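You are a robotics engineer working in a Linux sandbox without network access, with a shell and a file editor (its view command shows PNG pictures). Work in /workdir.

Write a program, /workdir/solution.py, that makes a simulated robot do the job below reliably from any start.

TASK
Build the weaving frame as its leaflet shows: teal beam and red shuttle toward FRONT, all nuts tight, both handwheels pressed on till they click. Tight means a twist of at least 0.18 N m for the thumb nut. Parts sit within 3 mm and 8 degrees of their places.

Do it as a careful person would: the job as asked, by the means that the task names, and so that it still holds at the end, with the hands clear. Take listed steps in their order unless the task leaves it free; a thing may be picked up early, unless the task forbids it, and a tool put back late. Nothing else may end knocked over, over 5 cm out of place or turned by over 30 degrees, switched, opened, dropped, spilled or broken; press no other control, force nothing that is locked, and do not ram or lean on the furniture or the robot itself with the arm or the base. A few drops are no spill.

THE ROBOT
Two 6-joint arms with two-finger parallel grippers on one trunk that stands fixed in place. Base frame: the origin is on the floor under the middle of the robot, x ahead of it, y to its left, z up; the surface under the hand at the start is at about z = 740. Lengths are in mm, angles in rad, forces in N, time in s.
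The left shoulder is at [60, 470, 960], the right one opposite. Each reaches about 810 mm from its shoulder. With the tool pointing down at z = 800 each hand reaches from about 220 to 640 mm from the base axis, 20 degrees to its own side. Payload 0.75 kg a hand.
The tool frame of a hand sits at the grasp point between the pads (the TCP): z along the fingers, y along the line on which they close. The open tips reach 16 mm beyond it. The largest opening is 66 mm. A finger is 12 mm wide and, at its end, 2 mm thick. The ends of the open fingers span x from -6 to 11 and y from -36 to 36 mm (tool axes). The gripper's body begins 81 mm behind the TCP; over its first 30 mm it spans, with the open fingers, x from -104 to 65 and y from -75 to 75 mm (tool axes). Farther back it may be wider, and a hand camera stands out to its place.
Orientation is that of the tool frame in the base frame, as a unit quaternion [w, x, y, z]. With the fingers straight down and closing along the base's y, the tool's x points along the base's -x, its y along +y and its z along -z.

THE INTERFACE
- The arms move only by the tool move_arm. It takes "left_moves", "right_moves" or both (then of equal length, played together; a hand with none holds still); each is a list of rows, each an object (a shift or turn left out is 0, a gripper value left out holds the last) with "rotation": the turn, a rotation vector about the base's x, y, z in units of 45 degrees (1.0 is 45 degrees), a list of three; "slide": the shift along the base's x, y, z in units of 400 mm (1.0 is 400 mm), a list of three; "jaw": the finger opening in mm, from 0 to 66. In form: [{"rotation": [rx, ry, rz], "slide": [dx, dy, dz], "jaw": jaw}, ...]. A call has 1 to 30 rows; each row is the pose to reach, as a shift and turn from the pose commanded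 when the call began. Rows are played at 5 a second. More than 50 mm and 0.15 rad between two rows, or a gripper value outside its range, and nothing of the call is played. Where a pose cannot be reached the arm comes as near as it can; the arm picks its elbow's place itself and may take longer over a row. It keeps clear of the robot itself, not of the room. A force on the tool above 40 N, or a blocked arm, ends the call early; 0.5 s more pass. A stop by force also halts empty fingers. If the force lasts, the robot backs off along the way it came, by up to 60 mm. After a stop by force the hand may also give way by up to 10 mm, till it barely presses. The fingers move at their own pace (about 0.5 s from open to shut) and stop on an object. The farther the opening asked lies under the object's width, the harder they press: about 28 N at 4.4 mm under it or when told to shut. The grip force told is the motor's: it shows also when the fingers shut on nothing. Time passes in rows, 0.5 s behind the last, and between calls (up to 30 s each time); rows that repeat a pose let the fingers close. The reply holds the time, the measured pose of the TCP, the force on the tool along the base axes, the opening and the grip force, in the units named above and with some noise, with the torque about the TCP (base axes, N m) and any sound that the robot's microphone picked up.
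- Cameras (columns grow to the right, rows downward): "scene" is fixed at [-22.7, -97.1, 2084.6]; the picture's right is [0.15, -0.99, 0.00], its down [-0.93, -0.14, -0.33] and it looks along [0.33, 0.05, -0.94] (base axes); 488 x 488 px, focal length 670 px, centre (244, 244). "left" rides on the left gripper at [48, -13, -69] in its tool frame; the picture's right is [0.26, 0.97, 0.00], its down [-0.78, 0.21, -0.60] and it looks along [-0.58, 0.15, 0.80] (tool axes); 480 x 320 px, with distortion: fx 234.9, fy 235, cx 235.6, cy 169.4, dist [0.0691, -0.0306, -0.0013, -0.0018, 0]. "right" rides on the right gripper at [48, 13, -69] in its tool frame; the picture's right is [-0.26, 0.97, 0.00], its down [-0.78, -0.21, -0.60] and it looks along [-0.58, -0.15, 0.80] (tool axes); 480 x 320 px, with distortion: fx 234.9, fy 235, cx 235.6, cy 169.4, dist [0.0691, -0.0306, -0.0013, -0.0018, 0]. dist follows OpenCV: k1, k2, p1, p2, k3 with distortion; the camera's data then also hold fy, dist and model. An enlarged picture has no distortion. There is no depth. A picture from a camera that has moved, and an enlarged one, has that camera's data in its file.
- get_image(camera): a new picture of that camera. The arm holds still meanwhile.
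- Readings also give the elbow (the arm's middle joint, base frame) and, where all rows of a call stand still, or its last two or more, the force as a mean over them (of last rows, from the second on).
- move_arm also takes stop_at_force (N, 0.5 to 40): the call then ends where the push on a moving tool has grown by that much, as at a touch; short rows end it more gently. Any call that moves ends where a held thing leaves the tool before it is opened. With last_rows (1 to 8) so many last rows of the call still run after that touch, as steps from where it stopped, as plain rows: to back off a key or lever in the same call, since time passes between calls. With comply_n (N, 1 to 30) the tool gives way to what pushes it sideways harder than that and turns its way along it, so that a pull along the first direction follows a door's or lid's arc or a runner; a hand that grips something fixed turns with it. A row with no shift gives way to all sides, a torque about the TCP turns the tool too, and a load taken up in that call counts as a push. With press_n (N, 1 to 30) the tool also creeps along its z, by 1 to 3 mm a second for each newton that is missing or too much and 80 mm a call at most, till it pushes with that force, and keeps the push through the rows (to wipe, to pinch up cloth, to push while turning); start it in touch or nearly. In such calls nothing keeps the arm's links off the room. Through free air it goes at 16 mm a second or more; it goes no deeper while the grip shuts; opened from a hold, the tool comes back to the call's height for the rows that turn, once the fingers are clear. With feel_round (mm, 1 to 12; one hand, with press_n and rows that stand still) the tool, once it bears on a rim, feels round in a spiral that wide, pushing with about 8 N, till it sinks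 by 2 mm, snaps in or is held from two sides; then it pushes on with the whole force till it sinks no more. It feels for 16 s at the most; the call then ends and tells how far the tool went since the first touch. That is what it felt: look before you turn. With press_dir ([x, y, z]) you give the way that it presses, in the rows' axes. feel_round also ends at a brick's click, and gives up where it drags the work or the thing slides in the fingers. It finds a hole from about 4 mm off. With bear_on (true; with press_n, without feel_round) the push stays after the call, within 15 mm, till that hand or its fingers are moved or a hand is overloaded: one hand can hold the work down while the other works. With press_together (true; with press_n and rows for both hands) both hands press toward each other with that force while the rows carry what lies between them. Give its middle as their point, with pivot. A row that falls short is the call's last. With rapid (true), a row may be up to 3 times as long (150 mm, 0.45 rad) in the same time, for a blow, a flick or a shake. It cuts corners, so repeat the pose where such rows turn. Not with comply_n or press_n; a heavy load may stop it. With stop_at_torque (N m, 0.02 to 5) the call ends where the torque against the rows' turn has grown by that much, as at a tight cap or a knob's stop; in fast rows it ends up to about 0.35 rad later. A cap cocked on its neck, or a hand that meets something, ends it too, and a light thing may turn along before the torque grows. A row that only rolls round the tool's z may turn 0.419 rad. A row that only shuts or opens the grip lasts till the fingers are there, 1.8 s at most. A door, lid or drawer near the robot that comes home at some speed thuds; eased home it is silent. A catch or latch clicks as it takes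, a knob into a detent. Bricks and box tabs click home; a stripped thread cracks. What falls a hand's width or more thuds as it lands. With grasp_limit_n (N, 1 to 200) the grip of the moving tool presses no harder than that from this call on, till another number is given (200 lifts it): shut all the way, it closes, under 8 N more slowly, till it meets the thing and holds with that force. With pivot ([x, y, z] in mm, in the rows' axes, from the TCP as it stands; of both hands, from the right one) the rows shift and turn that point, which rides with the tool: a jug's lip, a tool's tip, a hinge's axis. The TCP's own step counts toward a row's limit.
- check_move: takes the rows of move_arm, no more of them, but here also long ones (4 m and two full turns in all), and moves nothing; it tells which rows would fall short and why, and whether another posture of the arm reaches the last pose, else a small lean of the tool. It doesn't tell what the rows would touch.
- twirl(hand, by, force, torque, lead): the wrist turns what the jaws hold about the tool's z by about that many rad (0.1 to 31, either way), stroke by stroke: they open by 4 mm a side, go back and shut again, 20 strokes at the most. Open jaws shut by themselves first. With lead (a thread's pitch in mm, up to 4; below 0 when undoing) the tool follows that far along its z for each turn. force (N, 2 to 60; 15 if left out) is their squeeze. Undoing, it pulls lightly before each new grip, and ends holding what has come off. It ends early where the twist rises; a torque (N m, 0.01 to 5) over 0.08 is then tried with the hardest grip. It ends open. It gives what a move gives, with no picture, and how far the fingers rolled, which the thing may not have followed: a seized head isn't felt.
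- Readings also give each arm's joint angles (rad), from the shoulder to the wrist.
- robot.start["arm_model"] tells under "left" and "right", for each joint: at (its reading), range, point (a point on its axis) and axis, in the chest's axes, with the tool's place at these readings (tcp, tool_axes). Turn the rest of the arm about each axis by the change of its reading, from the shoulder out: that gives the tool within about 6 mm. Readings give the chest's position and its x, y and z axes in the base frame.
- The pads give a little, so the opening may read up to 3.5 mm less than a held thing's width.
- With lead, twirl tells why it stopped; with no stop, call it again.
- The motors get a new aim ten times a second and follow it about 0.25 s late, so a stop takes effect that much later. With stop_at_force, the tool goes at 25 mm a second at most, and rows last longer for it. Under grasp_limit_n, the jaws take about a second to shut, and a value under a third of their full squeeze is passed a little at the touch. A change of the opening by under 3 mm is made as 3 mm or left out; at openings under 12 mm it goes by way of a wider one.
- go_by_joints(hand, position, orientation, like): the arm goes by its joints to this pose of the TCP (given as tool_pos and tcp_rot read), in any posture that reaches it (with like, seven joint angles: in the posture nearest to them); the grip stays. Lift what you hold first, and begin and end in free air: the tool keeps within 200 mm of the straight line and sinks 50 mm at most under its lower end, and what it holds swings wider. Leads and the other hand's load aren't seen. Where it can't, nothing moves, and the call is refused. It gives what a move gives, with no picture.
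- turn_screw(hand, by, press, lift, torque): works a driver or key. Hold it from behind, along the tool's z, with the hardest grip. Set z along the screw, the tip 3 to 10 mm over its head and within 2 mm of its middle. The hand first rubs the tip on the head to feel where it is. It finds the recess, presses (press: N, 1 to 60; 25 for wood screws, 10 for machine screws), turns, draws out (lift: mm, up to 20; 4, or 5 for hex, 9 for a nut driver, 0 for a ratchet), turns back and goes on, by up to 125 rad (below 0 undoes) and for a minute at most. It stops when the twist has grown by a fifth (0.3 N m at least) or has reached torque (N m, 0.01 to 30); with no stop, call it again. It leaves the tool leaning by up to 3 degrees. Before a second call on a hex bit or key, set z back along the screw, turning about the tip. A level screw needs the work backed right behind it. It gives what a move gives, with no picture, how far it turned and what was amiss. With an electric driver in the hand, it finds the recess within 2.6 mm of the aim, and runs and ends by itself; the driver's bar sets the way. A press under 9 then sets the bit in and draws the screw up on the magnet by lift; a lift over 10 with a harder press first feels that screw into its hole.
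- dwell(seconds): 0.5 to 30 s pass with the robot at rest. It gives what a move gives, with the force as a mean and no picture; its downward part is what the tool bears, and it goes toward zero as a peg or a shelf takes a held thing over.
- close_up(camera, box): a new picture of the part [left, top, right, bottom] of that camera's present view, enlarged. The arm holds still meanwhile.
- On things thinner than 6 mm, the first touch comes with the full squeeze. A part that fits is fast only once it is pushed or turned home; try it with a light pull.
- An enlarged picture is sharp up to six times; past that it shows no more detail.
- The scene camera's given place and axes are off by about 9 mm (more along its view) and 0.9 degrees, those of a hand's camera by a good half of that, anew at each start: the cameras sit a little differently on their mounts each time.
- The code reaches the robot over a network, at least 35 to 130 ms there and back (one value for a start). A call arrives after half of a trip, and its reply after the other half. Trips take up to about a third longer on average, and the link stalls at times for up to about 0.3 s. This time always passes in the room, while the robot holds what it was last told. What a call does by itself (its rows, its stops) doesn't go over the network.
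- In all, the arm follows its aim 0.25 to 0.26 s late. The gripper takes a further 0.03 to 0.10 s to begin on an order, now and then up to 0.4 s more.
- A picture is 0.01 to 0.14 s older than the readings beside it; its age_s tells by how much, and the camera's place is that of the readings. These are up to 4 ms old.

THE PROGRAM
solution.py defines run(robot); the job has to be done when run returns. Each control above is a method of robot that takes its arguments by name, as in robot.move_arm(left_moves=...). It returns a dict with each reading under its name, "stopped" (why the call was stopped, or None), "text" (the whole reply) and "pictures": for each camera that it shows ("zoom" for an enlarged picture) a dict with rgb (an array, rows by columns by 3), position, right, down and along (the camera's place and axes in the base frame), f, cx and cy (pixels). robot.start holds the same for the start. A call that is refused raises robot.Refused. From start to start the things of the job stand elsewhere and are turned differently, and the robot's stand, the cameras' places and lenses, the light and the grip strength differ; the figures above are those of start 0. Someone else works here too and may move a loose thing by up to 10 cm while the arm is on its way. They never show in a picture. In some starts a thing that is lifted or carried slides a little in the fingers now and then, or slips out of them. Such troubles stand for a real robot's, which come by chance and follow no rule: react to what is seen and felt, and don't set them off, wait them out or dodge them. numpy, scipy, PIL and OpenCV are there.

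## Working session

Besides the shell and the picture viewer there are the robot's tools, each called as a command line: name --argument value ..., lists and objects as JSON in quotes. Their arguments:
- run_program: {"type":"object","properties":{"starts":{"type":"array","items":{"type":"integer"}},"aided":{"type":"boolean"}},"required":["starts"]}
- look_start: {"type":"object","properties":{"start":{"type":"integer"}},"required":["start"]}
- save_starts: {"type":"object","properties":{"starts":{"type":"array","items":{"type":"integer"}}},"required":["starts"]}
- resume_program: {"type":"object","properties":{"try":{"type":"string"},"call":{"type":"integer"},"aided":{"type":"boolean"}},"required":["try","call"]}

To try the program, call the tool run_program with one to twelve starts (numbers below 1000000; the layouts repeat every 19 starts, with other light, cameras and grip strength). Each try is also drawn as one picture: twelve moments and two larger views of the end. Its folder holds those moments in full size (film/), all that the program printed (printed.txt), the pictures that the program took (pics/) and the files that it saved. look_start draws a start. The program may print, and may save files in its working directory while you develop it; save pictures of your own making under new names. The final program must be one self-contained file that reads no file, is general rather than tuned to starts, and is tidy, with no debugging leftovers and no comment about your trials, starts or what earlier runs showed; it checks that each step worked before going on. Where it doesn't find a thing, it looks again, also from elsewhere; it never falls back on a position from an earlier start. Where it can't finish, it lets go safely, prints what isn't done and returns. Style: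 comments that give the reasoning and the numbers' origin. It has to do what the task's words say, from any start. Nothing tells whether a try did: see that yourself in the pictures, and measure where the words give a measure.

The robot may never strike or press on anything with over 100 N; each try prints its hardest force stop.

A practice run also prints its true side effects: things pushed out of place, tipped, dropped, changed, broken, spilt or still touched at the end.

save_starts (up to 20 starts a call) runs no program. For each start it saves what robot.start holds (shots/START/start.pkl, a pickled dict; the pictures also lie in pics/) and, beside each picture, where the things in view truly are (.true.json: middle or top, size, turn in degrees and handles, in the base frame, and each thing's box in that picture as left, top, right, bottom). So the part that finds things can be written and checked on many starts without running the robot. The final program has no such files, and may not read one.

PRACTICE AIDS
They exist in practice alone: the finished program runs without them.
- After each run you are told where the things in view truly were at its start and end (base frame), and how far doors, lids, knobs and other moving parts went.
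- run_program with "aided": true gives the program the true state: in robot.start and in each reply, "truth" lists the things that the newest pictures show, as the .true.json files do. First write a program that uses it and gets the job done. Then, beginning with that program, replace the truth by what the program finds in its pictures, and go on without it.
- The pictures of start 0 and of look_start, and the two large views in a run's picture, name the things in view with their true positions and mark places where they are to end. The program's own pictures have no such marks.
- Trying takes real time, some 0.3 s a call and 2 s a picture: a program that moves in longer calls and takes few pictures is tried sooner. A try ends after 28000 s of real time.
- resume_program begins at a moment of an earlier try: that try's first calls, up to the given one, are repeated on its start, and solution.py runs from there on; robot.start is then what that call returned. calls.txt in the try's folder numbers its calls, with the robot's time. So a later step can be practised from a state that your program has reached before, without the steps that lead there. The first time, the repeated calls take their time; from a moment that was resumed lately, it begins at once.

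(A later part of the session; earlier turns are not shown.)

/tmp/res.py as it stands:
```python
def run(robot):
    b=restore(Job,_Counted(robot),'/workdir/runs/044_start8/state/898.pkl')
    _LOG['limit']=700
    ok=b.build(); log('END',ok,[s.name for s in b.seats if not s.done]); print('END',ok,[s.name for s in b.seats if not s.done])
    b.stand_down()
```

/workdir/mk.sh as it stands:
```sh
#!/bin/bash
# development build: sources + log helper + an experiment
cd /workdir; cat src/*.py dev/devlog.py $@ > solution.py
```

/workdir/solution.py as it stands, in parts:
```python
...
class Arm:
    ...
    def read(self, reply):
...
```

```bash
cd /workdir; cat src/n_job.py
```

```text
# ======================================================================================
# The job: the leaflet's steps in their order, and carrying on when one goes wrong.
# ======================================================================================

MAX_FAILURES = 14


class Job(Dragging):
    def __init__(self, robot):
        super().__init__(robot)
        self.failures = 0
        self.settled = False  # whether the frame stands where it is to stand for the next part

    def places_for(self, part, heights, count):
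        """Parking places. They stay the same from plan to plan, so that a relay keeps to its way."""
        return parking_places(part.name, heights, self.base.T, np.random.default_rng(self.failures), count)

    @property
    def due(self):
        """The seats of the present step that are not done."""
        waiting = [seat for seat in self.seats if not seat.done]
        return [seat for seat in waiting if seat.step == waiting[0].step]

    def best_move(self, relays):
        """The cheapest move toward a due seat, or None. A part in the hand comes first, and
        parts near the frame are used up early, since they hem it in."""
        held = [part for part in self.loose if part.holder is not None]
        moves, places = [], {}
        for part in held or self.loose:
            seats = [seat for seat in self.due if seat.name == part.name and seat.part is None]
            seats = [seat for seat in seats if self.at_seat(part, seat)] or seats
            if not seats:
                continue
            if relays and part.name not in places:
                places[part.name] = self.places_for(part, self.heights(), 50)
            move = plan_move(self, part, seats, *places.get(part.name, ()))
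            moves += [move] * bool(np.isfinite(move.cost))
        return min(moves, default=None, key=lambda move: move.cost + np.linalg.norm(
            move.part.middle - self.base.middle) / 400)

    def clearing_move(self, part, tracks=()):
        """The cheapest move that parks a part away from the frame's tracks, or None."""
        swept = [(self.base.shape, T) for track in tracks for T in track]
        places, prices = self.places_for(part, self.heights([part], swept), 60)
        if not places:
            return None
        prices += [max(280 - abs(T[1, 3]), 0) / 100 for T in places]
        move = plan_move(self, part, [], places, prices)
        return move if np.isfinite(move.cost) else None

    def carry_out(self, move):
        arm, part, seat = move.arm, move.part, move.seat
        log('MOVE', part.name, arm.name, move.cost, 'to', seat.T[:2, 3] if seat else move.goal[:3, 3], 'lean', move.grasp[:3, 2])  #DEV
        self.grudges[part, arm, move.number] += 0.5  # should the move fail, another is tried
        if part.holder is None:
            self.take(move)
        if seat is not None:
            seat.tried = True
        if seat is None:
            self.park(move)
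        elif part.name == "wheel":
            self.push_on(move)
        elif part.name == "nut":
            self.insert(move)
            self.start_nut(arm, seat)
        else:
            opening, witness = self.insert(move)
            self.let_go(arm, opening)
            self.confirm(witness, part, seat)
        self.grudges[part, arm, move.number] -= 0.5

    def serves_at(self, T, blockers):
        """Whether a due seat can be served with the frame there and those parts out of the way."""
        kept = [part.T for part in self.parts]
        self.put_frame(T)
        for part in blockers:
            part.T = self.spare_pose(part)
        serves = bool(self.best_move(False) or self.best_move(True))
        for part, T in zip(self.parts, kept):
            part.T = T
        return serves

    def spare_pose(self, part):
        """A stand-in for the place where a part will be parked: by the nearer front corner."""
        return shift(*(np.array([-120, np.copysign(320, part.middle[1])]) - part.middle[:2])) @ part.T

    def make_way(self, stuck=(), thorough=False):
        """No part can go straight to its seat: relays one, clears the way or drags the frame."""
        planner, relay = DragPlanner(self, stuck), self.best_move(True)
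        # A drag ends some 4 mm and 2 degrees off its plan.
        errors = [np.zeros(6)] if thorough else [np.r_[4, 0, 0, 0, 0, yaw] for yaw in both(2 * DEG)]
        for stand in planner.stands(90 if thorough else 30):
            blockers = [part for k, part in enumerate(planner.movable) if stand.blockers & 2 << k]
            if not stand.legs:
                if relay is not None:
                    break
                continue
            heights = self.heights(self.frame + self.aboard + blockers)
            grips = [planner.grip_for(leg, heights) for leg in stand.legs]
            if None in grips or not all(self.serves_at(nudge(stand.T, error), blockers) for error in errors):
                continue
            tracks = [planner.track(leg) for leg in stand.legs]
            log('PLAN', [(round(t[-1, 0, 3]), round(t[-1, 1, 3]), round(yaw_of(t[-1]) / DEG)) for t in tracks], [p.name for p in blockers], stand.score)  #DEV
            if not blockers:
                self.settled = len(tracks) == 1
                return self.drag(*grips[0], tracks[0])
            move = next(filter(None, (self.clearing_move(part, tracks) for part in blockers)), None)
            return self.make_way((*stuck, *blockers), thorough) if move is None else self.carry_out(move)
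        if relay is not None:
            self.settled = True
            return self.carry_out(relay)
        if not thorough:
            return self.make_way(stuck, True)
        raise Trouble(f"no way to bring the {self.due[0].name} to its place")

    def advance(self):
        for seat in self.due:
            if seat.part is not None:
                return self.tighten(seat)
        move = self.best_move(False) or self.settled and self.best_move(True)
        self.settled = bool(move) and move.seat is None
        return self.carry_out(move) if move else self.make_way()

    def withdraw(self, arm):
        """Frees a hand that is down among the parts, and takes it up. Returns the place
        where it lost its load, if it did."""
        arm.ease()
        arm.relax()
        part, place = arm.load, None
        if part is not None and arm.opening < GRASPS[part.name].widths[part.grasp] - 4.5:
            place = part.middle * (1, 1, 0)
            part.T = part.holder = arm.load = None
        for k in range(3):
            if self.heights().clear(arm.tool[None], arm.outline(), 12.0)[0]:
                break
            if arm.load is None and k == 0:
                arm.grip(arm.opening + 8)
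            arm.home_in(backed_off(arm.tool, HOVER), 8, 2)
        return place

    def take_stock(self, place, suspect=None):
        """Looks whether the parts round a place are where they were. Returns the view."""
        view = self.look_at(place, 210)
        for part in self.parts[1:]:
            doubted = part is suspect or part.seat is None and part.T is not None and (
                np.linalg.norm((part.middle - place)[:2]) < 130)
            if not doubted or part.holder is not None or part.T is None:
                continue
            if view is not None and self.measure([part], [view], doubt_at_rest(part), 6):
                continue
            close = self.look_at(part.middle, 170, 45)
            if close is None or not self.measure([part], [close], doubt_of(3, 3, 6, 6), 30):
                self.unseat(part)
                part.T = None
        return view

    def recover(self, trouble):
        """Gets the hands clear and brings what is known of the bench up to date."""
        place, suspect = trouble.place, trouble.suspect
        for arm in sorted(self.arms, key=lambda arm: arm.load is None):
            lost = self.withdraw(arm)
            place = place if lost is None else lost
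        self.find_frame()
        if suspect is not None and suspect.T is not None and suspect is not self.base:
            if suspect.holder is None:
                place = suspect.middle
            else:
                self.find_load(suspect.holder)
        view = None if place is None else self.take_stock(place, suspect)
        self.find_all(self.parts, [view] * (view is not None), place)
        for part in self.frame[1:]:
            if not self.at_seat(part, part.seat):
                self.unseat(part)
        for part, seat in itertools.product(self.loose, self.due):
            # A wheel counts only once it has been heard to click.
            if (part.name == seat.name != "wheel" and part.holder is None and seat.part is None
                    and self.at_seat(part, seat)):
                self.put_in(part, seat)

    def find_load(self, arm):
        """Looks for a part that has swung far in the fingers, against a plain background."""
        self.rest(arm)
        self.measure_load(arm, [arm.look()], 2.5)

    def inspect(self):
        """A last look at every part in its seat, from nearer by where it does not show."""
        self.find_frame()
        views = [self.look_at(self.base.middle + EZ * 30, 220, heading) for heading in (-50, 50)]
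        views = [view for view in views if view is not None]
        for seat in self.seats:
            if not self.sits(seat.part, seat, views):
                self.confirm(None, seat.part, seat)

    def build(self):
        """Returns whether the frame was finished."""
        trouble = None
        for _ in range(150):
            try:
                if not self.surveyed:
                    self.survey()
                elif trouble is not None:
                    self.recover(trouble)
                trouble = None
                checkpoint(self)  #DEV
                if not self.due:
                    self.inspect()
                    return True
                self.advance()
            except Trouble as error:
                print(f"Trouble: {error}.")
                log('TROUBLE', str(error))  #DEV
                checkpoint(self)  #DEV
                trouble, self.failures = error, self.failures + 1
                if self.failures > MAX_FAILURES:
                    break
        return False

    def stand_down(self):
        """Sets down whatever the hands hold, and takes them away from the work."""
        for arm in sorted(self.arms, key=lambda arm: arm.load is not None):
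            for step in (self.withdraw, self.put_down, self.rest):
                try:
                    step(arm)
                except Trouble as error:
                    print(f"Trouble: {error}.")

    def put_down(self, arm):
        if arm.load is not None:
            move = self.clearing_move(arm.load)
            if move is None:
                raise Trouble(f"there is no place to set the {arm.load.name} down")
            self.park(move)


def run(robot):
    job = Job(robot)
    job = Job(_Counted(robot)); _LOG['bench'] = job  #DEV
    job.unfold()
    finished = job.build()
    job.stand_down()
    undone = [seat.name for seat in job.seats if not seat.done]
    log('END', finished, undone)  #DEV
    print("The weaving frame is built." if finished else f"Not done: {', '.join(undone) or 'the last check'}.")
```

```bash
cd /workdir; ./mk.sh; python -c "import ast;ast.parse(open('solution.py').read())"
```

```text
(no output)
```

run_program --starts '[38,39,40,41,42,43,45,47,48,51,53,56]'

```text
start 38: the program ran to its end; ended at 2220 s after 1434 calls; force stops 0; side effects: none; picture: runs/049_start38/film.png
truly, at the start (base frame, mm): frame base middle [515.0, -30.0, 790.0], turned -90.0 degrees; frame side middle [520.0, 125.0, 771.0], turned -91.0 degrees; frame side middle [520.0, 187.0, 771.0], turned -89.0 degrees; teal cloth beam middle [507.0, -282.0, 771.0], turned 0.0 degrees; cream warp beam middle [573.0, -282.0, 771.0], turned 0.0 degrees; bearing cap middle [462.0, 250.0, 760.0], turned 6.0 degrees; bearing cap middle [563.0, 339.0, 754.0], turned 9.0 degrees; bearing cap middle [549.0, 87.0, 756.0], turned -85.0 degrees; bearing cap middle [611.0, 277.0, 760.0], turned 0.0 degrees; heddle middle [628.0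, -275.0, 796.0], turned -90.0 degrees; shed stick middle [452.0, -275.0, 773.0], turned -90.0 degrees; red stick shuttle middle [405.0, -275.0, 773.0], turned -90.0 degrees; handwheel middle [346.0, -180.0, 772.0], turned -161.0 degrees; handwheel middle [346.0, -250.0, 772.0], turned -161.0 degrees; thumb nut middle [355.0, 240.0, 757.0], turned -90.0 degrees; thumb nut middle [355.0, 178.0, 757.0], turned -90.0 degrees
truly, at the end (base frame, mm): frame base middle [386.0, 24.0, 790.0], turned 177.0 degrees; frame side middle [456.0, 21.0, 787.0], turned 178.0 degrees; frame side middle [317.0, 28.0, 787.0], turned 177.0 degrees; teal cloth beam middle [384.0, 90.0, 796.0], turned 87.0 degrees; cream warp beam middle [377.0, -41.0, 796.0], turned 87.0 degrees; bearing cap middle [321.0, 107.0, 813.0], turned -3.0 degrees; bearing cap middle [452.0, -59.0, 813.0], turned 178.0 degrees; bearing cap middle [314.0, -52.0, 813.0], turned 176.0 degrees; bearing cap middle [460.0, 100.0, 813.0], turned -3.0 degrees; heddle middle [386.0, 24.0, 816.0], turned 177.0 degrees; shed stick middle [385.0, -5.0, 806.0], turned 177.0 degrees; red stick shuttle middle [388.0, 54.0, 806.0], turned -3.0 degrees; handwheel middle [300.0, 95.0, 796.0], turned 87.0 degrees; handwheel middle [294.0, -37.0, 796.0], turned -93.0 degrees; thumb nut middle [461.0, 116.0, 830.0], turned 169.0 degrees; thumb nut middle [321.0, 122.0, 830.0], turned 166.0 degrees
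Trouble: the fingers did not get round the cap.
Trouble: the fingers did not get round the cap.
Trouble: the fingers did not get round the cap.
Trouble: the nut lies otherwise than planned for.
Trouble: the nut is not where it was.
Trouble: a nut is not on its stud.
Trouble: a nut is not on its stud.
Trouble: the wheel does not click on its stub.
Trouble: the wheel does not sit in its place.
The weaving frame is built.

start 39: the program ran to its end; ended at 2140 s after 1323 calls; force stops 1, the hardest at 42 N; side effects: sl wheel1 is still touched; sl nut2 is still touched; picture: runs/049_start39/film.png
truly, at the start (base frame, mm): frame base middle [534.0, -102.0, 790.0], turned 5.0 degrees; frame side middle [520.0, 75.0, 771.0], turned -91.0 degrees; frame side middle [520.0, 137.0, 771.0], turned -89.0 degrees; teal cloth beam middle [507.0, -332.0, 771.0], turned 0.0 degrees; cream warp beam middle [573.0, -332.0, 771.0], turned 0.0 degrees; bearing cap middle [380.0, 290.0, 754.0], turned 29.0 degrees; bearing cap middle [510.0, 196.0, 760.0], turned -24.0 degrees; bearing cap middle [585.0, 289.0, 751.0], turned 166.0 degrees; bearing cap middle [648.0, 196.0, 755.0], turned 75.0 degrees; heddle middle [628.0, -325.0, 796.0], turned -90.0 degrees; shed stick middle [452.0, -325.0, 773.0], turned -90.0 degrees; red stick shuttle middle [405.0, -325.0, 773.0], turned -90.0 degrees; handwheel middle [346.0, -230.0, 772.0], turned -161.0 degrees; handwheel middle [346.0, -300.0, 772.0], turned -161.0 degrees; thumb nut middle [355.0, 190.0, 757.0], turned -90.0 degrees; thumb nut middle [355.0, 128.0, 757.0], turned -90.0 degrees
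truly, at the end (base frame, mm): frame base middle [282.0, -35.0, 783.0], turned -12.0 degrees; frame side middle [215.0, -22.0, 764.0], turned 168.0 degrees; frame side middle [350.0, -48.0, 796.0], turned 169.0 degrees; teal cloth beam middle [274.0, -101.0, 786.0], turned 0.0 degrees; cream warp beam middle [300.0, 28.0, 793.0], turned 0.0 degrees; bearing cap middle [195.0, -100.0, 785.0], turned 168.0 degrees; bearing cap middle [226.0, 57.0, 793.0], turned -10.0 degrees; bearing cap middle [361.0, 30.0, 825.0], turned -9.0 degrees; bearing cap middle [329.0, -127.0, 817.0], turned 169.0 degrees; heddle middle [629.0, -325.0, 796.0], turned -90.0 degrees; shed stick middle [453.0, -326.0, 773.0], turned -90.0 degrees; red stick shuttle middle [406.0, -326.0, 773.0], turned -90.0 degrees; handwheel middle [353.0, -117.0, 805.0], turned 64.0 degrees; handwheel middle [183.0, -350.0, 1013.0], turned -1.0 degrees; thumb nut middle [225.0, 72.0, 810.0], turned 101.0 degrees; thumb nut middle [321.0, -142.0, 833.0], turned -163.0 degrees
Trouble: no free way for the left arm.
Trouble: the fingers did not get round the cream beam.
Trouble: the cap is not where it was.
Trouble: the nut is not where it was.
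Trouble: the nut is not where it was.
Trouble: the wheel does not sit in its place.
Trouble: the wheel does not sit in its place.
Trouble: a move was refused: row 1 steps farther than a row can; nothing moved.
Trouble: the frame is not to be found.
Trouble: the frame is not to be found.
Trouble: the frame is not to be found.
Trouble: the frame is not to be found.
Trouble: the frame is not to be found.
Trouble: the frame is not to be found.
Trouble: the frame is not to be found.
Trouble: there is no place to set the wheel down.
Not done: wheel, wheel, heddle, shuttle, shed stick.

start 40: the program ran to its end; ended at 1827 s after 1269 calls; force stops 0; side effects: none; picture: runs/049_start40/film.png
truly, at the start (base frame, mm): frame base middle [465.0, -30.0, 790.0], turned -90.0 degrees; frame side middle [470.0, 125.0, 771.0], turned -91.0 degrees; frame side middle [470.0, 187.0, 771.0], turned -89.0 degrees; teal cloth beam middle [457.0, -282.0, 771.0], turned 0.0 degrees; cream warp beam middle [523.0, -282.0, 771.0], turned 0.0 degrees; bearing cap middle [361.0, 225.0, 756.0], turned -96.0 degrees; bearing cap middle [460.0, 250.0, 760.0], turned -23.0 degrees; bearing cap middle [321.0, 301.0, 756.0], turned 165.0 degrees; bearing cap middle [566.0, 316.0, 759.0], turned 114.0 degrees; heddle middle [578.0, -275.0, 796.0], turned -90.0 degrees; shed stick middle [402.0, -275.0, 773.0], turned -90.0 degrees; red stick shuttle middle [355.0, -275.0, 773.0], turned -90.0 degrees; handwheel middle [296.0, -180.0, 772.0], turned -161.0 degrees; handwheel middle [296.0, -250.0, 772.0], turned -161.0 degrees; thumb nut middle [305.0, 240.0, 757.0], turned -90.0 degrees; thumb nut middle [305.0, 178.0, 757.0], turned -90.0 degrees
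truly, at the end (base frame, mm): frame base middle [358.0, 19.0, 790.0], turned -84.0 degrees; frame side middle [351.0, 90.0, 787.0], turned -84.0 degrees; frame side middle [365.0, -49.0, 787.0], turned -84.0 degrees; teal cloth beam middle [293.0, 8.0, 796.0], turned 4.0 degrees; cream warp beam middle [425.0, 21.0, 796.0], turned 2.0 degrees; bearing cap middle [272.0, 81.0, 813.0], turned 96.0 degrees; bearing cap middle [286.0, -57.0, 813.0], turned 98.0 degrees; bearing cap middle [445.0, -41.0, 813.0], turned -86.0 degrees; bearing cap middle [431.0, 97.0, 813.0], turned -84.0 degrees; heddle middle [358.0, 20.0, 816.0], turned -84.0 degrees; shed stick middle [388.0, 24.0, 806.0], turned 96.0 degrees; red stick shuttle middle [329.0, 17.0, 806.0], turned 96.0 degrees; handwheel middle [302.0, -75.0, 796.0], turned 6.0 degrees; handwheel middle [433.0, -63.0, 796.0], turned -174.0 degrees; thumb nut middle [270.0, -60.0, 830.0], turned 89.0 degrees; thumb nut middle [256.0, 79.0, 830.0], turned 91.0 degrees
Trouble: the left arm was held up on its way.
Trouble: the nut is not where it was.
Trouble: something unknown lies on the mat.
Trouble: the shuttle does not sit in its place.
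Trouble: the shuttle does not sit in its place.
The weaving frame is built.

start 41: the program ran to its end; ended at 1974 s after 1361 calls; force stops 0; side effects: none; picture: runs/049_start41/film.png
truly, at the start (base frame, mm): frame base middle [515.0, -30.0, 790.0], turned -90.0 degrees; frame side middle [520.0, 125.0, 771.0], turned -91.0 degrees; frame side middle [520.0, 187.0, 771.0], turned -89.0 degrees; teal cloth beam middle [507.0, -282.0, 771.0], turned 0.0 degrees; cream warp beam middle [573.0, -282.0, 771.0], turned 0.0 degrees; bearing cap middle [378.0, 342.0, 751.0], turned -151.0 degrees; bearing cap middle [544.0, 243.0, 760.0], turned 17.0 degrees; bearing cap middle [391.0, 282.0, 756.0], turned -104.0 degrees; bearing cap middle [651.0, 244.0, 752.0], turned 120.0 degrees; heddle middle [628.0, -275.0, 796.0], turned -90.0 degrees; shed stick middle [452.0, -275.0, 773.0], turned -90.0 degrees; red stick shuttle middle [405.0, -275.0, 773.0], turned -90.0 degrees; handwheel middle [346.0, -180.0, 772.0], turned -161.0 degrees; handwheel middle [346.0, -250.0, 772.0], turned -161.0 degrees; thumb nut middle [355.0, 240.0, 757.0], turned -90.0 degrees; thumb nut middle [354.0, 193.0, 757.0], turned -90.0 degrees
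truly, at the end (base frame, mm): frame base middle [416.0, -64.0, 790.0], turned -96.0 degrees; frame side middle [409.0, -134.0, 787.0], turned -96.0 degrees; frame side middle [424.0, 6.0, 787.0], turned -97.0 degrees; teal cloth beam middle [350.0, -63.0, 796.0], turned -5.0 degrees; cream warp beam middle [481.0, -77.0, 796.0], turned -7.0 degrees; bearing cap middle [488.0, -141.0, 813.0], turned -98.0 degrees; bearing cap middle [345.0, 14.0, 813.0], turned 82.0 degrees; bearing cap middle [504.0, -4.0, 813.0], turned -97.0 degrees; bearing cap middle [329.0, -124.0, 813.0], turned 84.0 degrees; heddle middle [416.0, -65.0, 816.0], turned -96.0 degrees; shed stick middle [446.0, -68.0, 806.0], turned 84.0 degrees; red stick shuttle middle [387.0, -61.0, 806.0], turned -96.0 degrees; handwheel middle [471.0, -160.0, 796.0], turned 173.0 degrees; handwheel middle [341.0, -146.0, 796.0], turned 174.0 degrees; thumb nut middle [518.0, -5.0, 830.0], turned 110.0 degrees; thumb nut middle [330.0, 16.0, 830.0], turned 78.0 degrees
Trouble: something unknown lies on the mat.
Trouble: something unknown lies on the mat.
Trouble: something unknown lies on the mat.
Trouble: something unknown lies on the mat.
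Trouble: something unknown lies on the mat.
Trouble: something unknown lies on the mat.
Trouble: the fingers did not get round the base.
Trouble: something unknown lies on the mat.
Trouble: the fingers did not get round the heddle.
The weaving frame is built.

start 42: the program ran to its end; ended at 151 s after 103 calls; force stops 0; side effects: none; picture: runs/049_start42/film.png
truly, at the start (base frame, mm): frame base middle [415.0, -80.0, 790.0], turned -90.0 degrees; frame side middle [500.0, 177.0, 771.0], turned -87.0 degrees; frame side middle [420.0, 137.0, 771.0], turned -89.0 degrees; teal cloth beam middle [407.0, -332.0, 771.0], turned 0.0 degrees; cream warp beam middle [473.0, -332.0, 771.0], turned 0.0 degrees; bearing cap middle [260.0, 315.0, 750.0], turned 141.0 degrees; bearing cap middle [351.0, 215.0, 756.0], turned -88.0 degrees; bearing cap middle [376.0, 276.0, 754.0], turned 174.0 degrees; bearing cap middle [542.0, 263.0, 757.0], turned 25.0 degrees; heddle middle [528.0, -325.0, 796.0], turned -90.0 degrees; shed stick middle [352.0, -325.0, 773.0], turned -90.0 degrees; red stick shuttle middle [305.0, -325.0, 773.0], turned -90.0 degrees; handwheel middle [246.0, -230.0, 772.0], turned -161.0 degrees; handwheel middle [246.0, -300.0, 772.0], turned -161.0 degrees; thumb nut middle [274.0, 201.0, 757.0], turned 126.0 degrees; thumb nut middle [255.0, 128.0, 757.0], turned -90.0 degrees
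truly, at the end (base frame, mm): frame base middle [415.0, -80.0, 790.0], turned -90.0 degrees; frame side middle [500.0, 177.0, 771.0], turned -87.0 degrees; frame side middle [420.0, 137.0, 771.0], turned -89.0 degrees; teal cloth beam middle [407.0, -332.0, 771.0], turned 0.0 degrees; cream warp beam middle [473.0, -332.0, 771.0], turned 0.0 degrees; bearing cap middle [260.0, 315.0, 750.0], turned 141.0 degrees; bearing cap middle [351.0, 215.0, 756.0], turned -88.0 degrees; bearing cap middle [376.0, 276.0, 754.0], turned 174.0 degrees; bearing cap middle [542.0, 263.0, 757.0], turned 25.0 degrees; heddle middle [528.0, -325.0, 796.0], turned -90.0 degrees; shed stick middle [352.0, -325.0, 773.0], turned -90.0 degrees; red stick shuttle middle [305.0, -325.0, 773.0], turned -90.0 degrees; handwheel middle [246.0, -230.0, 772.0], turned -161.0 degrees; handwheel middle [246.0, -300.0, 772.0], turned -161.0 degrees; thumb nut middle [274.0, 201.0, 757.0], turned 126.0 degrees; thumb nut middle [255.0, 128.0, 757.0], turned -90.0 degrees
Trouble: no way to bring the side to its place.
Trouble: no way to bring the side to its place.
Trouble: no way to bring the side to its place.
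Trouble: no way to bring the side to its place.
Trouble: no way to bring the side to its place.
Trouble: no way to bring the side to its place.
Trouble: no way to bring the side to its place.
Trouble: no way to bring the side to its place.
Trouble: no way to bring the side to its place.
Trouble: no way to bring the side to its place.
Trouble: no way to bring the side to its place.
Trouble: no way to bring the side to its place.
Trouble: no way to bring the side to its place.
Trouble: no way to bring the side to its place.
Trouble: no way to bring the side to its place.
Not done: side, side, teal beam, cream beam, cap, cap, cap, cap, nut, nut, nut, nut, wheel, wheel, heddle, shuttle, shed stick.

start 43: the program ran to its end; ended at 564 s after 288 calls; force stops 0; side effects: sl base is still touched; sl side1 does not stay where it was left; sl base does not stay where it was left; picture: runs/049_start43/film.png
truly, at the start (base frame, mm): frame base middle [515.0, 20.0, 790.0], turned -90.0 degrees; frame side middle [520.0, 175.0, 771.0], turned -91.0 degrees; frame side middle [520.0, 237.0, 771.0], turned -89.0 degrees; teal cloth beam middle [507.0, -232.0, 771.0], turned 0.0 degrees; cream warp beam middle [573.0, -232.0, 771.0], turned 0.0 degrees; bearing cap middle [379.0, 399.0, 752.0], turned -1.0 degrees; bearing cap middle [480.0, 372.0, 759.0], turned 132.0 degrees; bearing cap middle [604.0, 391.0, 750.0], turned -94.0 degrees; bearing cap middle [676.0, 301.0, 750.0], turned 11.0 degrees; heddle middle [628.0, -225.0, 796.0], turned -90.0 degrees; shed stick middle [452.0, -225.0, 773.0], turned -90.0 degrees; red stick shuttle middle [405.0, -225.0, 773.0], turned -90.0 degrees; handwheel middle [346.0, -130.0, 772.0], turned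 -161.0 degrees; handwheel middle [346.0, -200.0, 772.0], turned -161.0 degrees; thumb nut middle [355.0, 290.0, 757.0], turned -90.0 degrees; thumb nut middle [355.0, 240.0, 757.0], turned -135.0 degrees
truly, at the end (base frame, mm): frame base middle [291.0, 318.0, 834.0], turned 94.0 degrees; frame side middle [297.0, 249.0, 829.0], turned 94.0 degrees; frame side middle [286.0, 388.0, 834.0], turned 95.0 degrees; teal cloth beam middle [507.0, -231.0, 771.0], turned 0.0 degrees; cream warp beam middle [573.0, -231.0, 771.0], turned 0.0 degrees; bearing cap middle [385.0, 447.0, 747.0], turned -32.0 degrees; bearing cap middle [480.0, 372.0, 759.0], turned 132.0 degrees; bearing cap middle [604.0, 391.0, 750.0], turned -93.0 degrees; bearing cap middle [676.0, 301.0, 750.0], turned 11.0 degrees; heddle middle [628.0, -225.0, 796.0], turned -90.0 degrees; shed stick middle [452.0, -225.0, 773.0], turned -90.0 degrees; red stick shuttle middle [405.0, -225.0, 773.0], turned -90.0 degrees; handwheel middle [346.0, -130.0, 773.0], turned 133.0 degrees; handwheel middle [346.0, -200.0, 773.0], turned 133.0 degrees; thumb nut middle [356.0, 290.0, 759.0], turned -89.0 degrees; thumb nut middle [358.0, 241.0, 759.0], turned -133.0 degrees
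Trouble: the left arm does not get the side over its place.
Trouble: the frame is not to be found.
Trouble: the frame is not to be found.
Trouble: the frame is not to be found.
Trouble: the frame is not to be found.
Trouble: the frame is not to be found.
Trouble: the frame is not to be found.
Trouble: the frame is not to be found.
Trouble: the frame is not to be found.
Trouble: the frame is not to be found.
Trouble: the frame is not to be found.
Trouble: the frame is not to be found.
Trouble: the frame is not to be found.
Trouble: the frame is not to be found.
Trouble: the frame is not to be found.
Trouble: the left arm was held up on its way.
Not done: side, teal beam, cream beam, cap, cap, cap, cap, nut, nut, nut, nut, wheel, wheel, heddle, shuttle, shed stick.

start 45: the program ran to its end; ended at 1917 s after 1305 calls; force stops 0; side effects: none; picture: runs/049_start45/film.png
truly, at the start (base frame, mm): frame base middle [453.0, 2.0, 790.0], turned 92.0 degrees; frame side middle [470.0, 175.0, 771.0], turned -91.0 degrees; frame side middle [453.0, 220.0, 771.0], turned 93.0 degrees; teal cloth beam middle [457.0, -232.0, 771.0], turned 0.0 degrees; cream warp beam middle [523.0, -232.0, 771.0], turned 0.0 degrees; bearing cap middle [304.0, 348.0, 756.0], turned 74.0 degrees; bearing cap middle [426.0, 366.0, 759.0], turned 104.0 degrees; bearing cap middle [518.0, 275.0, 756.0], turned 96.0 degrees; bearing cap middle [587.0, 300.0, 760.0], turned 32.0 degrees; heddle middle [578.0, -225.0, 796.0], turned -90.0 degrees; shed stick middle [402.0, -225.0, 773.0], turned -90.0 degrees; red stick shuttle middle [355.0, -225.0, 773.0], turned -90.0 degrees; handwheel middle [296.0, -130.0, 772.0], turned -161.0 degrees; handwheel middle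 [296.0, -200.0, 772.0], turned -161.0 degrees; thumb nut middle [305.0, 290.0, 757.0], turned -90.0 degrees; thumb nut middle [301.0, 243.0, 757.0], turned 119.0 degrees
truly, at the end (base frame, mm): frame base middle [369.0, -6.0, 790.0], turned 68.0 degrees; frame side middle [394.0, 59.0, 787.0], turned 69.0 degrees; frame side middle [344.0, -71.0, 787.0], turned 68.0 degrees; teal cloth beam middle [432.0, -25.0, 796.0], turned -21.0 degrees; cream warp beam middle [311.0, 25.0, 796.0], turned 157.0 degrees; bearing cap middle [468.0, 29.0, 813.0], turned -109.0 degrees; bearing cap middle [320.0, 88.0, 813.0], turned 68.0 degrees; bearing cap middle [270.0, -41.0, 813.0], turned 69.0 degrees; bearing cap middle [418.0, -100.0, 813.0], turned -112.0 degrees; heddle middle [369.0, -6.0, 816.0], turned -111.0 degrees; shed stick middle [341.0, 6.0, 806.0], turned -111.0 degrees; red stick shuttle middle [397.0, -18.0, 811.0], turned -111.0 degrees; handwheel middle [462.0, 53.0, 796.0], turned 159.0 degrees; handwheel middle [341.0, 103.0, 796.0], turned -21.0 degrees; thumb nut middle [483.0, 24.0, 830.0], turned 62.0 degrees; thumb nut middle [255.0, -36.0, 830.0], turned -66.0 degrees
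Trouble: the cap is not where it was.
Trouble: the fingers did not get round the base.
Trouble: the nut is not where it was.
Trouble: a nut is not on its stud.
The weaving frame is built.

start 47: the program ran to its end; ended at 1500 s after 1005 calls; force stops 0; side effects: sl wheel0 is still touched; picture: runs/049_start47/film.png
truly, at the start (base frame, mm): frame base middle [500.0, 31.0, 790.0], turned 180.0 degrees; frame side middle [470.0, 185.0, 771.0], turned -92.0 degrees; frame side middle [471.0, 247.0, 771.0], turned -90.0 degrees; teal cloth beam middle [452.0, -221.0, 771.0], turned 0.0 degrees; cream warp beam middle [518.0, -222.0, 771.0], turned 0.0 degrees; bearing cap middle [379.0, 313.0, 760.0], turned -175.0 degrees; bearing cap middle [438.0, 409.0, 747.0], turned -89.0 degrees; bearing cap middle [458.0, 337.0, 760.0], turned -4.0 degrees; bearing cap middle [590.0, 328.0, 759.0], turned 114.0 degrees; heddle middle [573.0, -217.0, 796.0], turned -91.0 degrees; shed stick middle [397.0, -214.0, 773.0], turned -91.0 degrees; red stick shuttle middle [350.0, -214.0, 773.0], turned -91.0 degrees; handwheel middle [292.0, -118.0, 772.0], turned -162.0 degrees; handwheel middle [291.0, -188.0, 772.0], turned -162.0 degrees; thumb nut middle [325.0, 290.0, 757.0], turned 90.0 degrees; thumb nut middle [306.0, 240.0, 757.0], turned -91.0 degrees
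truly, at the end (base frame, mm): frame base middle [345.0, 33.0, 790.0], turned -176.0 degrees; frame side middle [276.0, 29.0, 787.0], turned 4.0 degrees; frame side middle [415.0, 38.0, 787.0], turned -176.0 degrees; teal cloth beam middle [335.0, 99.0, 796.0], turned 94.0 degrees; cream warp beam middle [344.0, -33.0, 796.0], turned 94.0 degrees; bearing cap middle [410.0, 117.0, 813.0], turned 4.0 degrees; bearing cap middle [420.0, -42.0, 813.0], turned -176.0 degrees; bearing cap middle [271.0, 109.0, 813.0], turned 5.0 degrees; bearing cap middle [281.0, -51.0, 813.0], turned -178.0 degrees; heddle middle [573.0, -217.0, 796.0], turned -91.0 degrees; shed stick middle [397.0, -214.0, 773.0], turned -91.0 degrees; red stick shuttle middle [350.0, -214.0, 773.0], turned -91.0 degrees; handwheel middle [186.0, -352.0, 1027.0], turned 9.0 degrees; handwheel middle [291.0, -188.0, 773.0], turned 101.0 degrees; thumb nut middle [281.0, -66.0, 830.0], turned -131.0 degrees; thumb nut middle [409.0, 133.0, 830.0], turned 81.0 degrees
Trouble: something unknown lies on the mat.
Trouble: something unknown lies on the mat.
Trouble: something unknown lies on the mat.
Trouble: the teal beam is not where it was.
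Trouble: the teal beam is not where it was.
Trouble: no free way for the right arm.
Trouble: no free way for the right arm.
Trouble: no free way for the right arm.
Trouble: no free way for the right arm.
Trouble: no free way for the right arm.
Trouble: no free way for the right arm.
Trouble: no free way for the right arm.
Trouble: no free way for the right arm.
Trouble: no free way for the right arm.
Trouble: no free way for the right arm.
Trouble: there is no place to set the wheel down.
Not done: wheel, wheel, heddle, shuttle, shed stick.

start 48: the program ran to its end; ended at 1621 s after 1033 calls; force stops 0; side effects: sl wheel0 is still touched; picture: runs/049_start48/film.png
truly, at the start (base frame, mm): frame base middle [465.0, -80.0, 790.0], turned -90.0 degrees; frame side middle [454.0, 68.0, 771.0], turned 97.0 degrees; frame side middle [470.0, 137.0, 771.0], turned -89.0 degrees; teal cloth beam middle [457.0, -332.0, 771.0], turned 0.0 degrees; cream warp beam middle [523.0, -332.0, 771.0], turned 0.0 degrees; bearing cap middle [487.0, 315.0, 749.0], turned -94.0 degrees; bearing cap middle [340.0, 273.0, 756.0], turned -81.0 degrees; bearing cap middle [528.0, 212.0, 759.0], turned 138.0 degrees; bearing cap middle [601.0, 196.0, 755.0], turned 106.0 degrees; heddle middle [578.0, -325.0, 796.0], turned -90.0 degrees; shed stick middle [402.0, -325.0, 773.0], turned -90.0 degrees; red stick shuttle middle [355.0, -325.0, 773.0], turned -90.0 degrees; handwheel middle [296.0, -230.0, 772.0], turned -161.0 degrees; handwheel middle [296.0, -300.0, 772.0], turned -161.0 degrees; thumb nut middle [309.0, 171.0, 757.0], turned -60.0 degrees; thumb nut middle [305.0, 128.0, 757.0], turned -90.0 degrees
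truly, at the end (base frame, mm): frame base middle [360.0, -54.0, 790.0], turned -162.0 degrees; frame side middle [426.0, -34.0, 787.0], turned 18.0 degrees; frame side middle [292.0, -76.0, 787.0], turned -162.0 degrees; teal cloth beam middle [334.0, 6.0, 796.0], turned -73.0 degrees; cream warp beam middle [374.0, -119.0, 796.0], turned -73.0 degrees; bearing cap middle [451.0, -109.0, 813.0], turned -163.0 degrees; bearing cap middle [268.0, 0.0, 813.0], turned 18.0 degrees; bearing cap middle [402.0, 43.0, 813.0], turned 19.0 degrees; bearing cap middle [318.0, -152.0, 813.0], turned -162.0 degrees; heddle middle [578.0, -325.0, 796.0], turned -90.0 degrees; shed stick middle [402.0, -325.0, 773.0], turned -90.0 degrees; red stick shuttle middle [355.0, -325.0, 773.0], turned -90.0 degrees; handwheel middle [183.0, -353.0, 1028.0], turned 23.0 degrees; handwheel middle [295.0, -300.0, 773.0], turned 1.0 degrees; thumb nut middle [397.0, 57.0, 830.0], turned -84.0 degrees; thumb nut middle [264.0, 15.0, 830.0], turned 98.0 degrees
Trouble: the left arm was held up on its way.
Trouble: the cap does not show in the hand.
Trouble: the fingers did not get round the cap.
Trouble: no free way for the right arm.
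Trouble: no free way for the right arm.
Trouble: no free way for the right arm.
Trouble: no free way for the right arm.
Trouble: no free way for the right arm.
Trouble: no free way for the right arm.
Trouble: no free way for the right arm.
Trouble: no free way for the right arm.
Trouble: no free way for the right arm.
Trouble: no free way for the right arm.
Trouble: no free way for the right arm.
Trouble: no free way for the right arm.
Trouble: there is no place to set the wheel down.
Not done: wheel, wheel, heddle, shuttle, shed stick.

start 51: the program ran to its end; ended at 1253 s after 716 calls; force stops 0; side effects: none; picture: runs/049_start51/film.png
truly, at the start (base frame, mm): frame base middle [515.0, -130.0, 790.0], turned -90.0 degrees; frame side middle [498.0, 12.0, 771.0], turned -96.0 degrees; frame side middle [520.0, 87.0, 771.0], turned -89.0 degrees; teal cloth beam middle [507.0, -382.0, 771.0], turned 0.0 degrees; cream warp beam middle [573.0, -382.0, 771.0], turned 0.0 degrees; bearing cap middle [452.0, 246.0, 747.0], turned 81.0 degrees; bearing cap middle [466.0, 163.0, 759.0], turned 109.0 degrees; bearing cap middle [385.0, 186.0, 756.0], turned -120.0 degrees; bearing cap middle [639.0, 186.0, 758.0], turned -64.0 degrees; heddle middle [628.0, -375.0, 796.0], turned -90.0 degrees; shed stick middle [452.0, -375.0, 773.0], turned -90.0 degrees; red stick shuttle middle [405.0, -375.0, 773.0], turned -90.0 degrees; handwheel middle [346.0, -280.0, 772.0], turned -161.0 degrees; handwheel middle [346.0, -350.0, 772.0], turned -161.0 degrees; thumb nut middle [355.0, 140.0, 757.0], turned -90.0 degrees; thumb nut middle [355.0, 78.0, 757.0], turned -90.0 degrees
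truly, at the end (base frame, mm): frame base middle [400.0, -20.0, 790.0], turned -171.0 degrees; frame side middle [469.0, -10.0, 787.0], turned -170.0 degrees; frame side middle [330.0, -31.0, 787.0], turned -171.0 degrees; teal cloth beam middle [382.0, 43.0, 796.0], turned -81.0 degrees; cream warp beam middle [405.0, -87.0, 796.0], turned -81.0 degrees; bearing cap middle [318.0, 48.0, 813.0], turned 9.0 degrees; bearing cap middle [455.0, 69.0, 813.0], turned 7.0 degrees; bearing cap middle [344.0, -110.0, 813.0], turned -171.0 degrees; bearing cap middle [713.0, 184.0, 747.0], turned -74.0 degrees; heddle middle [627.0, -375.0, 796.0], turned -90.0 degrees; shed stick middle [451.0, -375.0, 773.0], turned -90.0 degrees; red stick shuttle middle [404.0, -375.0, 773.0], turned -90.0 degrees; handwheel middle [346.0, -280.0, 772.0], turned -161.0 degrees; handwheel middle [346.0, -350.0, 772.0], turned -161.0 degrees; thumb nut middle [355.0, 140.0, 757.0], turned -90.0 degrees; thumb nut middle [543.0, -397.0, 757.0], turned -142.0 degrees
Trouble: the fingers did not get round the base.
Trouble: the cap does not go in.
Trouble: the cap is not where it was.
Trouble: no way to bring the cap to its place.
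Trouble: no way to bring the cap to its place.
Trouble: no way to bring the cap to its place.
Trouble: no way to bring the cap to its place.
Trouble: no way to bring the cap to its place.
Trouble: no way to bring the cap to its place.
Trouble: no way to bring the cap to its place.
Trouble: no way to bring the cap to its place.
Trouble: no way to bring the cap to its place.
Trouble: no way to bring the cap to its place.
Trouble: no way to bring the cap to its place.
Trouble: no way to bring the cap to its place.
Not done: cap, nut, nut, nut, nut, wheel, wheel, heddle, shuttle, shed stick.

start 53: the program ran to its end; ended at 2814 s after 2118 calls; force stops 1, the hardest at 40 N; side effects: none; picture: runs/049_start53/film.png
truly, at the start (base frame, mm): frame base middle [515.0, 70.0, 790.0], turned -90.0 degrees; frame side middle [520.0, 225.0, 771.0], turned -91.0 degrees; frame side middle [520.0, 287.0, 771.0], turned -89.0 degrees; teal cloth beam middle [507.0, -182.0, 771.0], turned 0.0 degrees; cream warp beam middle [573.0, -182.0, 771.0], turned 0.0 degrees; bearing cap middle [347.0, 399.0, 756.0], turned 120.0 degrees; bearing cap middle [498.0, 439.0, 751.0], turned -103.0 degrees; bearing cap middle [608.0, 454.0, 747.0], turned -87.0 degrees; bearing cap middle [611.0, 377.0, 760.0], turned 0.0 degrees; heddle middle [628.0, -175.0, 796.0], turned -90.0 degrees; shed stick middle [452.0, -175.0, 773.0], turned -90.0 degrees; red stick shuttle middle [405.0, -175.0, 773.0], turned -90.0 degrees; handwheel middle [346.0, -80.0, 772.0], turned -161.0 degrees; handwheel middle [346.0, -150.0, 772.0], turned -161.0 degrees; thumb nut middle [355.0, 340.0, 757.0], turned -90.0 degrees; thumb nut middle [355.0, 278.0, 757.0], turned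 -90.0 degrees
truly, at the end (base frame, mm): frame base middle [439.0, 65.0, 790.0], turned -125.0 degrees; frame side middle [479.0, 123.0, 787.0], turned 55.0 degrees; frame side middle [399.0, 6.0, 787.0], turned 55.0 degrees; teal cloth beam middle [381.0, 98.0, 796.0], turned -34.0 degrees; cream warp beam middle [489.0, 22.0, 796.0], turned -32.0 degrees; bearing cap middle [544.0, 76.0, 813.0], turned -123.0 degrees; bearing cap middle [413.0, 168.0, 813.0], turned 55.0 degrees; bearing cap middle [464.0, -40.0, 813.0], turned -123.0 degrees; bearing cap middle [333.0, 52.0, 813.0], turned 54.0 degrees; heddle middle [438.0, 64.0, 816.0], turned -124.0 degrees; shed stick middle [470.0, 46.0, 817.0], turned 54.0 degrees; red stick shuttle middle [413.0, 81.0, 806.0], turned -124.0 degrees; handwheel middle [334.0, 29.0, 796.0], turned 144.0 degrees; handwheel middle [443.0, -48.0, 796.0], turned -34.0 degrees; thumb nut middle [477.0, -47.0, 830.0], turned 76.0 degrees; thumb nut middle [557.0, 68.0, 830.0], turned -15.0 degrees
Trouble: something unknown lies on the mat.
Trouble: the fingers did not get round the side.
Trouble: the fingers did not get round the base.
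Trouble: the cap has turned too far in the fingers.
Trouble: the fingers did not get round the base.
Trouble: a nut is not on its stud.
Trouble: the fingers did not get round the nut.
Trouble: the wheel does not click on its stub.
Trouble: the wheel does not click on its stub.
Trouble: the heddle does not show in the hand.
Trouble: the shed stick does not go in.
Trouble: the fingers shut to 0.0 mm on the shed stick.
Trouble: the shed stick does not go in.
Trouble: the shed stick does not sit in its place.
Trouble: no way to bring the shed stick to its place.
Not done: shed stick.

start 56: the program ran to its end; ended at 1872 s after 1288 calls; force stops 0; side effects: sl wheel0 is still touched; picture: runs/049_start56/film.png
truly, at the start (base frame, mm): frame base middle [415.0, -130.0, 790.0], turned -90.0 degrees; frame side middle [420.0, 25.0, 771.0], turned -91.0 degrees; frame side middle [420.0, 87.0, 771.0], turned -89.0 degrees; teal cloth beam middle [407.0, -382.0, 771.0], turned 0.0 degrees; cream warp beam middle [473.0, -382.0, 771.0], turned 0.0 degrees; bearing cap middle [343.0, 173.0, 760.0], turned -175.0 degrees; bearing cap middle [266.0, 244.0, 751.0], turned -142.0 degrees; bearing cap middle [385.0, 226.0, 754.0], turned 172.0 degrees; bearing cap middle [511.0, 177.0, 760.0], turned 0.0 degrees; heddle middle [528.0, -375.0, 796.0], turned -90.0 degrees; shed stick middle [352.0, -375.0, 773.0], turned -90.0 degrees; red stick shuttle middle [305.0, -375.0, 773.0], turned -90.0 degrees; handwheel middle [246.0, -280.0, 772.0], turned -161.0 degrees; handwheel middle [246.0, -350.0, 772.0], turned -161.0 degrees; thumb nut middle [271.0, 121.0, 757.0], turned -159.0 degrees; thumb nut middle [255.0, 78.0, 757.0], turned -90.0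 degrees
truly, at the end (base frame, mm): frame base middle [332.0, -131.0, 790.0], turned -121.0 degrees; frame side middle [297.0, -191.0, 787.0], turned -121.0 degrees; frame side middle [368.0, -71.0, 787.0], turned -121.0 degrees; teal cloth beam middle [272.0, -103.0, 796.0], turned -32.0 degrees; cream warp beam middle [386.0, -170.0, 796.0], turned -34.0 degrees; bearing cap middle [299.0, -30.0, 813.0], turned 58.0 degrees; bearing cap middle [365.0, -232.0, 813.0], turned -121.0 degrees; bearing cap middle [228.0, -150.0, 813.0], turned 60.0 degrees; bearing cap middle [437.0, -112.0, 813.0], turned -121.0 degrees; heddle middle [530.0, -375.0, 796.0], turned -90.0 degrees; shed stick middle [354.0, -377.0, 773.0], turned -90.0 degrees; red stick shuttle middle [307.0, -375.0, 773.0], turned -90.0 degrees; handwheel middle [188.0, -359.0, 1023.0], turned 25.0 degrees; handwheel middle [248.0, -350.0, 772.0], turned -161.0 degrees; thumb nut middle [215.0, -142.0, 830.0], turned 164.0 degrees; thumb nut middle [450.0, -119.0, 830.0], turned 113.0 degrees
Trouble: the teal beam is not where it was.
Trouble: the teal beam is not where it was.
Trouble: the teal beam is not where it was.
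Trouble: the fingers did not get round the nut.
Trouble: the fingers did not get round the nut.
Trouble: the fingers did not get round the nut.
Trouble: the nut is not where it was.
Trouble: the wheel does not sit in its place.
Trouble: the wheel does not sit in its place.
Trouble: the wheel does not click on its stub.
Trouble: no free way for the right arm.
Trouble: no free way for the right arm.
Trouble: no free way for the right arm.
Trouble: no free way for the right arm.
Trouble: no free way for the right arm.
Trouble: there is no place to set the wheel down.
Not done: wheel, wheel, heddle, shuttle, shed stick.
```

```bash
cd /workdir; for s in 38 39 40 41 42 43 45 47 48 51 53 56; do echo $s $(tail -1 runs/049_start$s/log.txt | cut -c1-150); done; cat dev/lg.sh; cat dev/res.sh; ls dev
```

```text
38 [1434 2220s 3978] END True []
39 [1322 2140s 4661] END False ['wheel', 'wheel', 'heddle', 'shuttle', 'shed stick']
40 [1269 1827s 2939] END True []
41 [1361 1974s 3801] END True []
42 [103 151s 186] END False ['side', 'side', 'teal beam', 'cream beam', 'cap', 'cap', 'cap', 'cap', 'nut', 'nut', 'nut', 'nut', 'wheel', 'wheel', 'heddle
43 [288 564s 929] END False ['side', 'teal beam', 'cream beam', 'cap', 'cap', 'cap', 'cap', 'nut', 'nut', 'nut', 'nut', 'wheel', 'wheel', 'heddle', 'shut
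45 [1305 1916s 3274] END True []
47 [1005 1500s 2624] END False ['wheel', 'wheel', 'heddle', 'shuttle', 'shed stick']
48 [1033 1621s 2774] END False ['wheel', 'wheel', 'heddle', 'shuttle', 'shed stick']
51 [716 1253s 3255] END False ['cap', 'nut', 'nut', 'nut', 'nut', 'wheel', 'wheel', 'heddle', 'shuttle', 'shed stick']
53 [2118 2814s 4926] END False ['shed stick']
56 [1288 1872s 3566] END False ['wheel', 'wheel', 'heddle', 'shuttle', 'shed stick']
#!/bin/bash
# lg.sh run [all] : compact log
f=$(ls -d /workdir/runs/$1* | head -1)/log.txt
if [ "$2" = all ]; then cat $f; else grep -vE "follow|steer| look |CHECKPOINT" $f; fi | sed -E 's/  */ /g; s/\[ /[/g; s/ \]/]/g; s/^\[([0-9]+) ([0-9]+s) [0-9]+\]/\1 \2/; s/(\.[0-9])[0-9]([] ])/\1\2/3g' | cut -c1-${W:-170}
#!/bin/bash
# res.sh run call : build a resume of that checkpoint
d=$(ls -d /workdir/runs/$1* | head -1)
cat > /tmp/res.py <<E
def run(robot):
    b=restore(Job,_Counted(robot),'$d/state/$2.pkl')
    $3
    ok=b.build(); log('END',ok,[s.name for s in b.seats if not s.done]); print('END',ok,[s.name for s in b.seats if not s.done])
    b.stand_down()
E
/workdir/mk.sh /tmp/res.py; echo $(basename $d) $2
all.sh
ba.pkl
ba.py
basic.py
body.pkl
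cal011.pkl
cam.py
core.py
devlog.py
diag.py
e1.py
e10.py
e11.py
e12.py
e13.py
e14.py
e15.py
e16.py
e17.py
e18.py
e19.py
e2.py
e20.py
e21.py
e22.py
e23.py
e24.py
e25.py
e26.py
e27.py
e28.py
e3.py
e30.py
e4.py
e5.py
ed.py
full.py
geo0.pkl
geo0_T.pkl
grid0.py
grip0.pkl
lg.sh
mounts0.pkl
off.py
plot.py
pshapes.py
replay.py
res.sh
show.py
sim.py
src_bak1
sv0.pkl
sv23.pkl
sv24.pkl
sv25.pkl
sv26.pkl
sv27.pkl
sv29.pkl
sv31.pkl
sv34.pkl
sv36.pkl
t1.py
t10.py
t11.py
t12.py
t13.py
t14.py
t15.py
t16.py
t17.py
t18.py
t19.py
t2.py
t20.py
t21.py
t22.py
t23.py
t24.py
t25.py
t26.py
t27.py
t28.py
t29.py
t3.py
t30.py
t31.py
t32.py
t33.py
t34.py
t35.py
t36.py
t37.py
t38.py
t39.py
t4.py
t40.py
t41.py
t42.py
t43.py
t44.py
t45.py
t46.py
t47.py
t48.py
t49.py
t5.py
t50.py
t6.py
t7.py
t8.py
t9.py
v.py
v5.py
x.py
```

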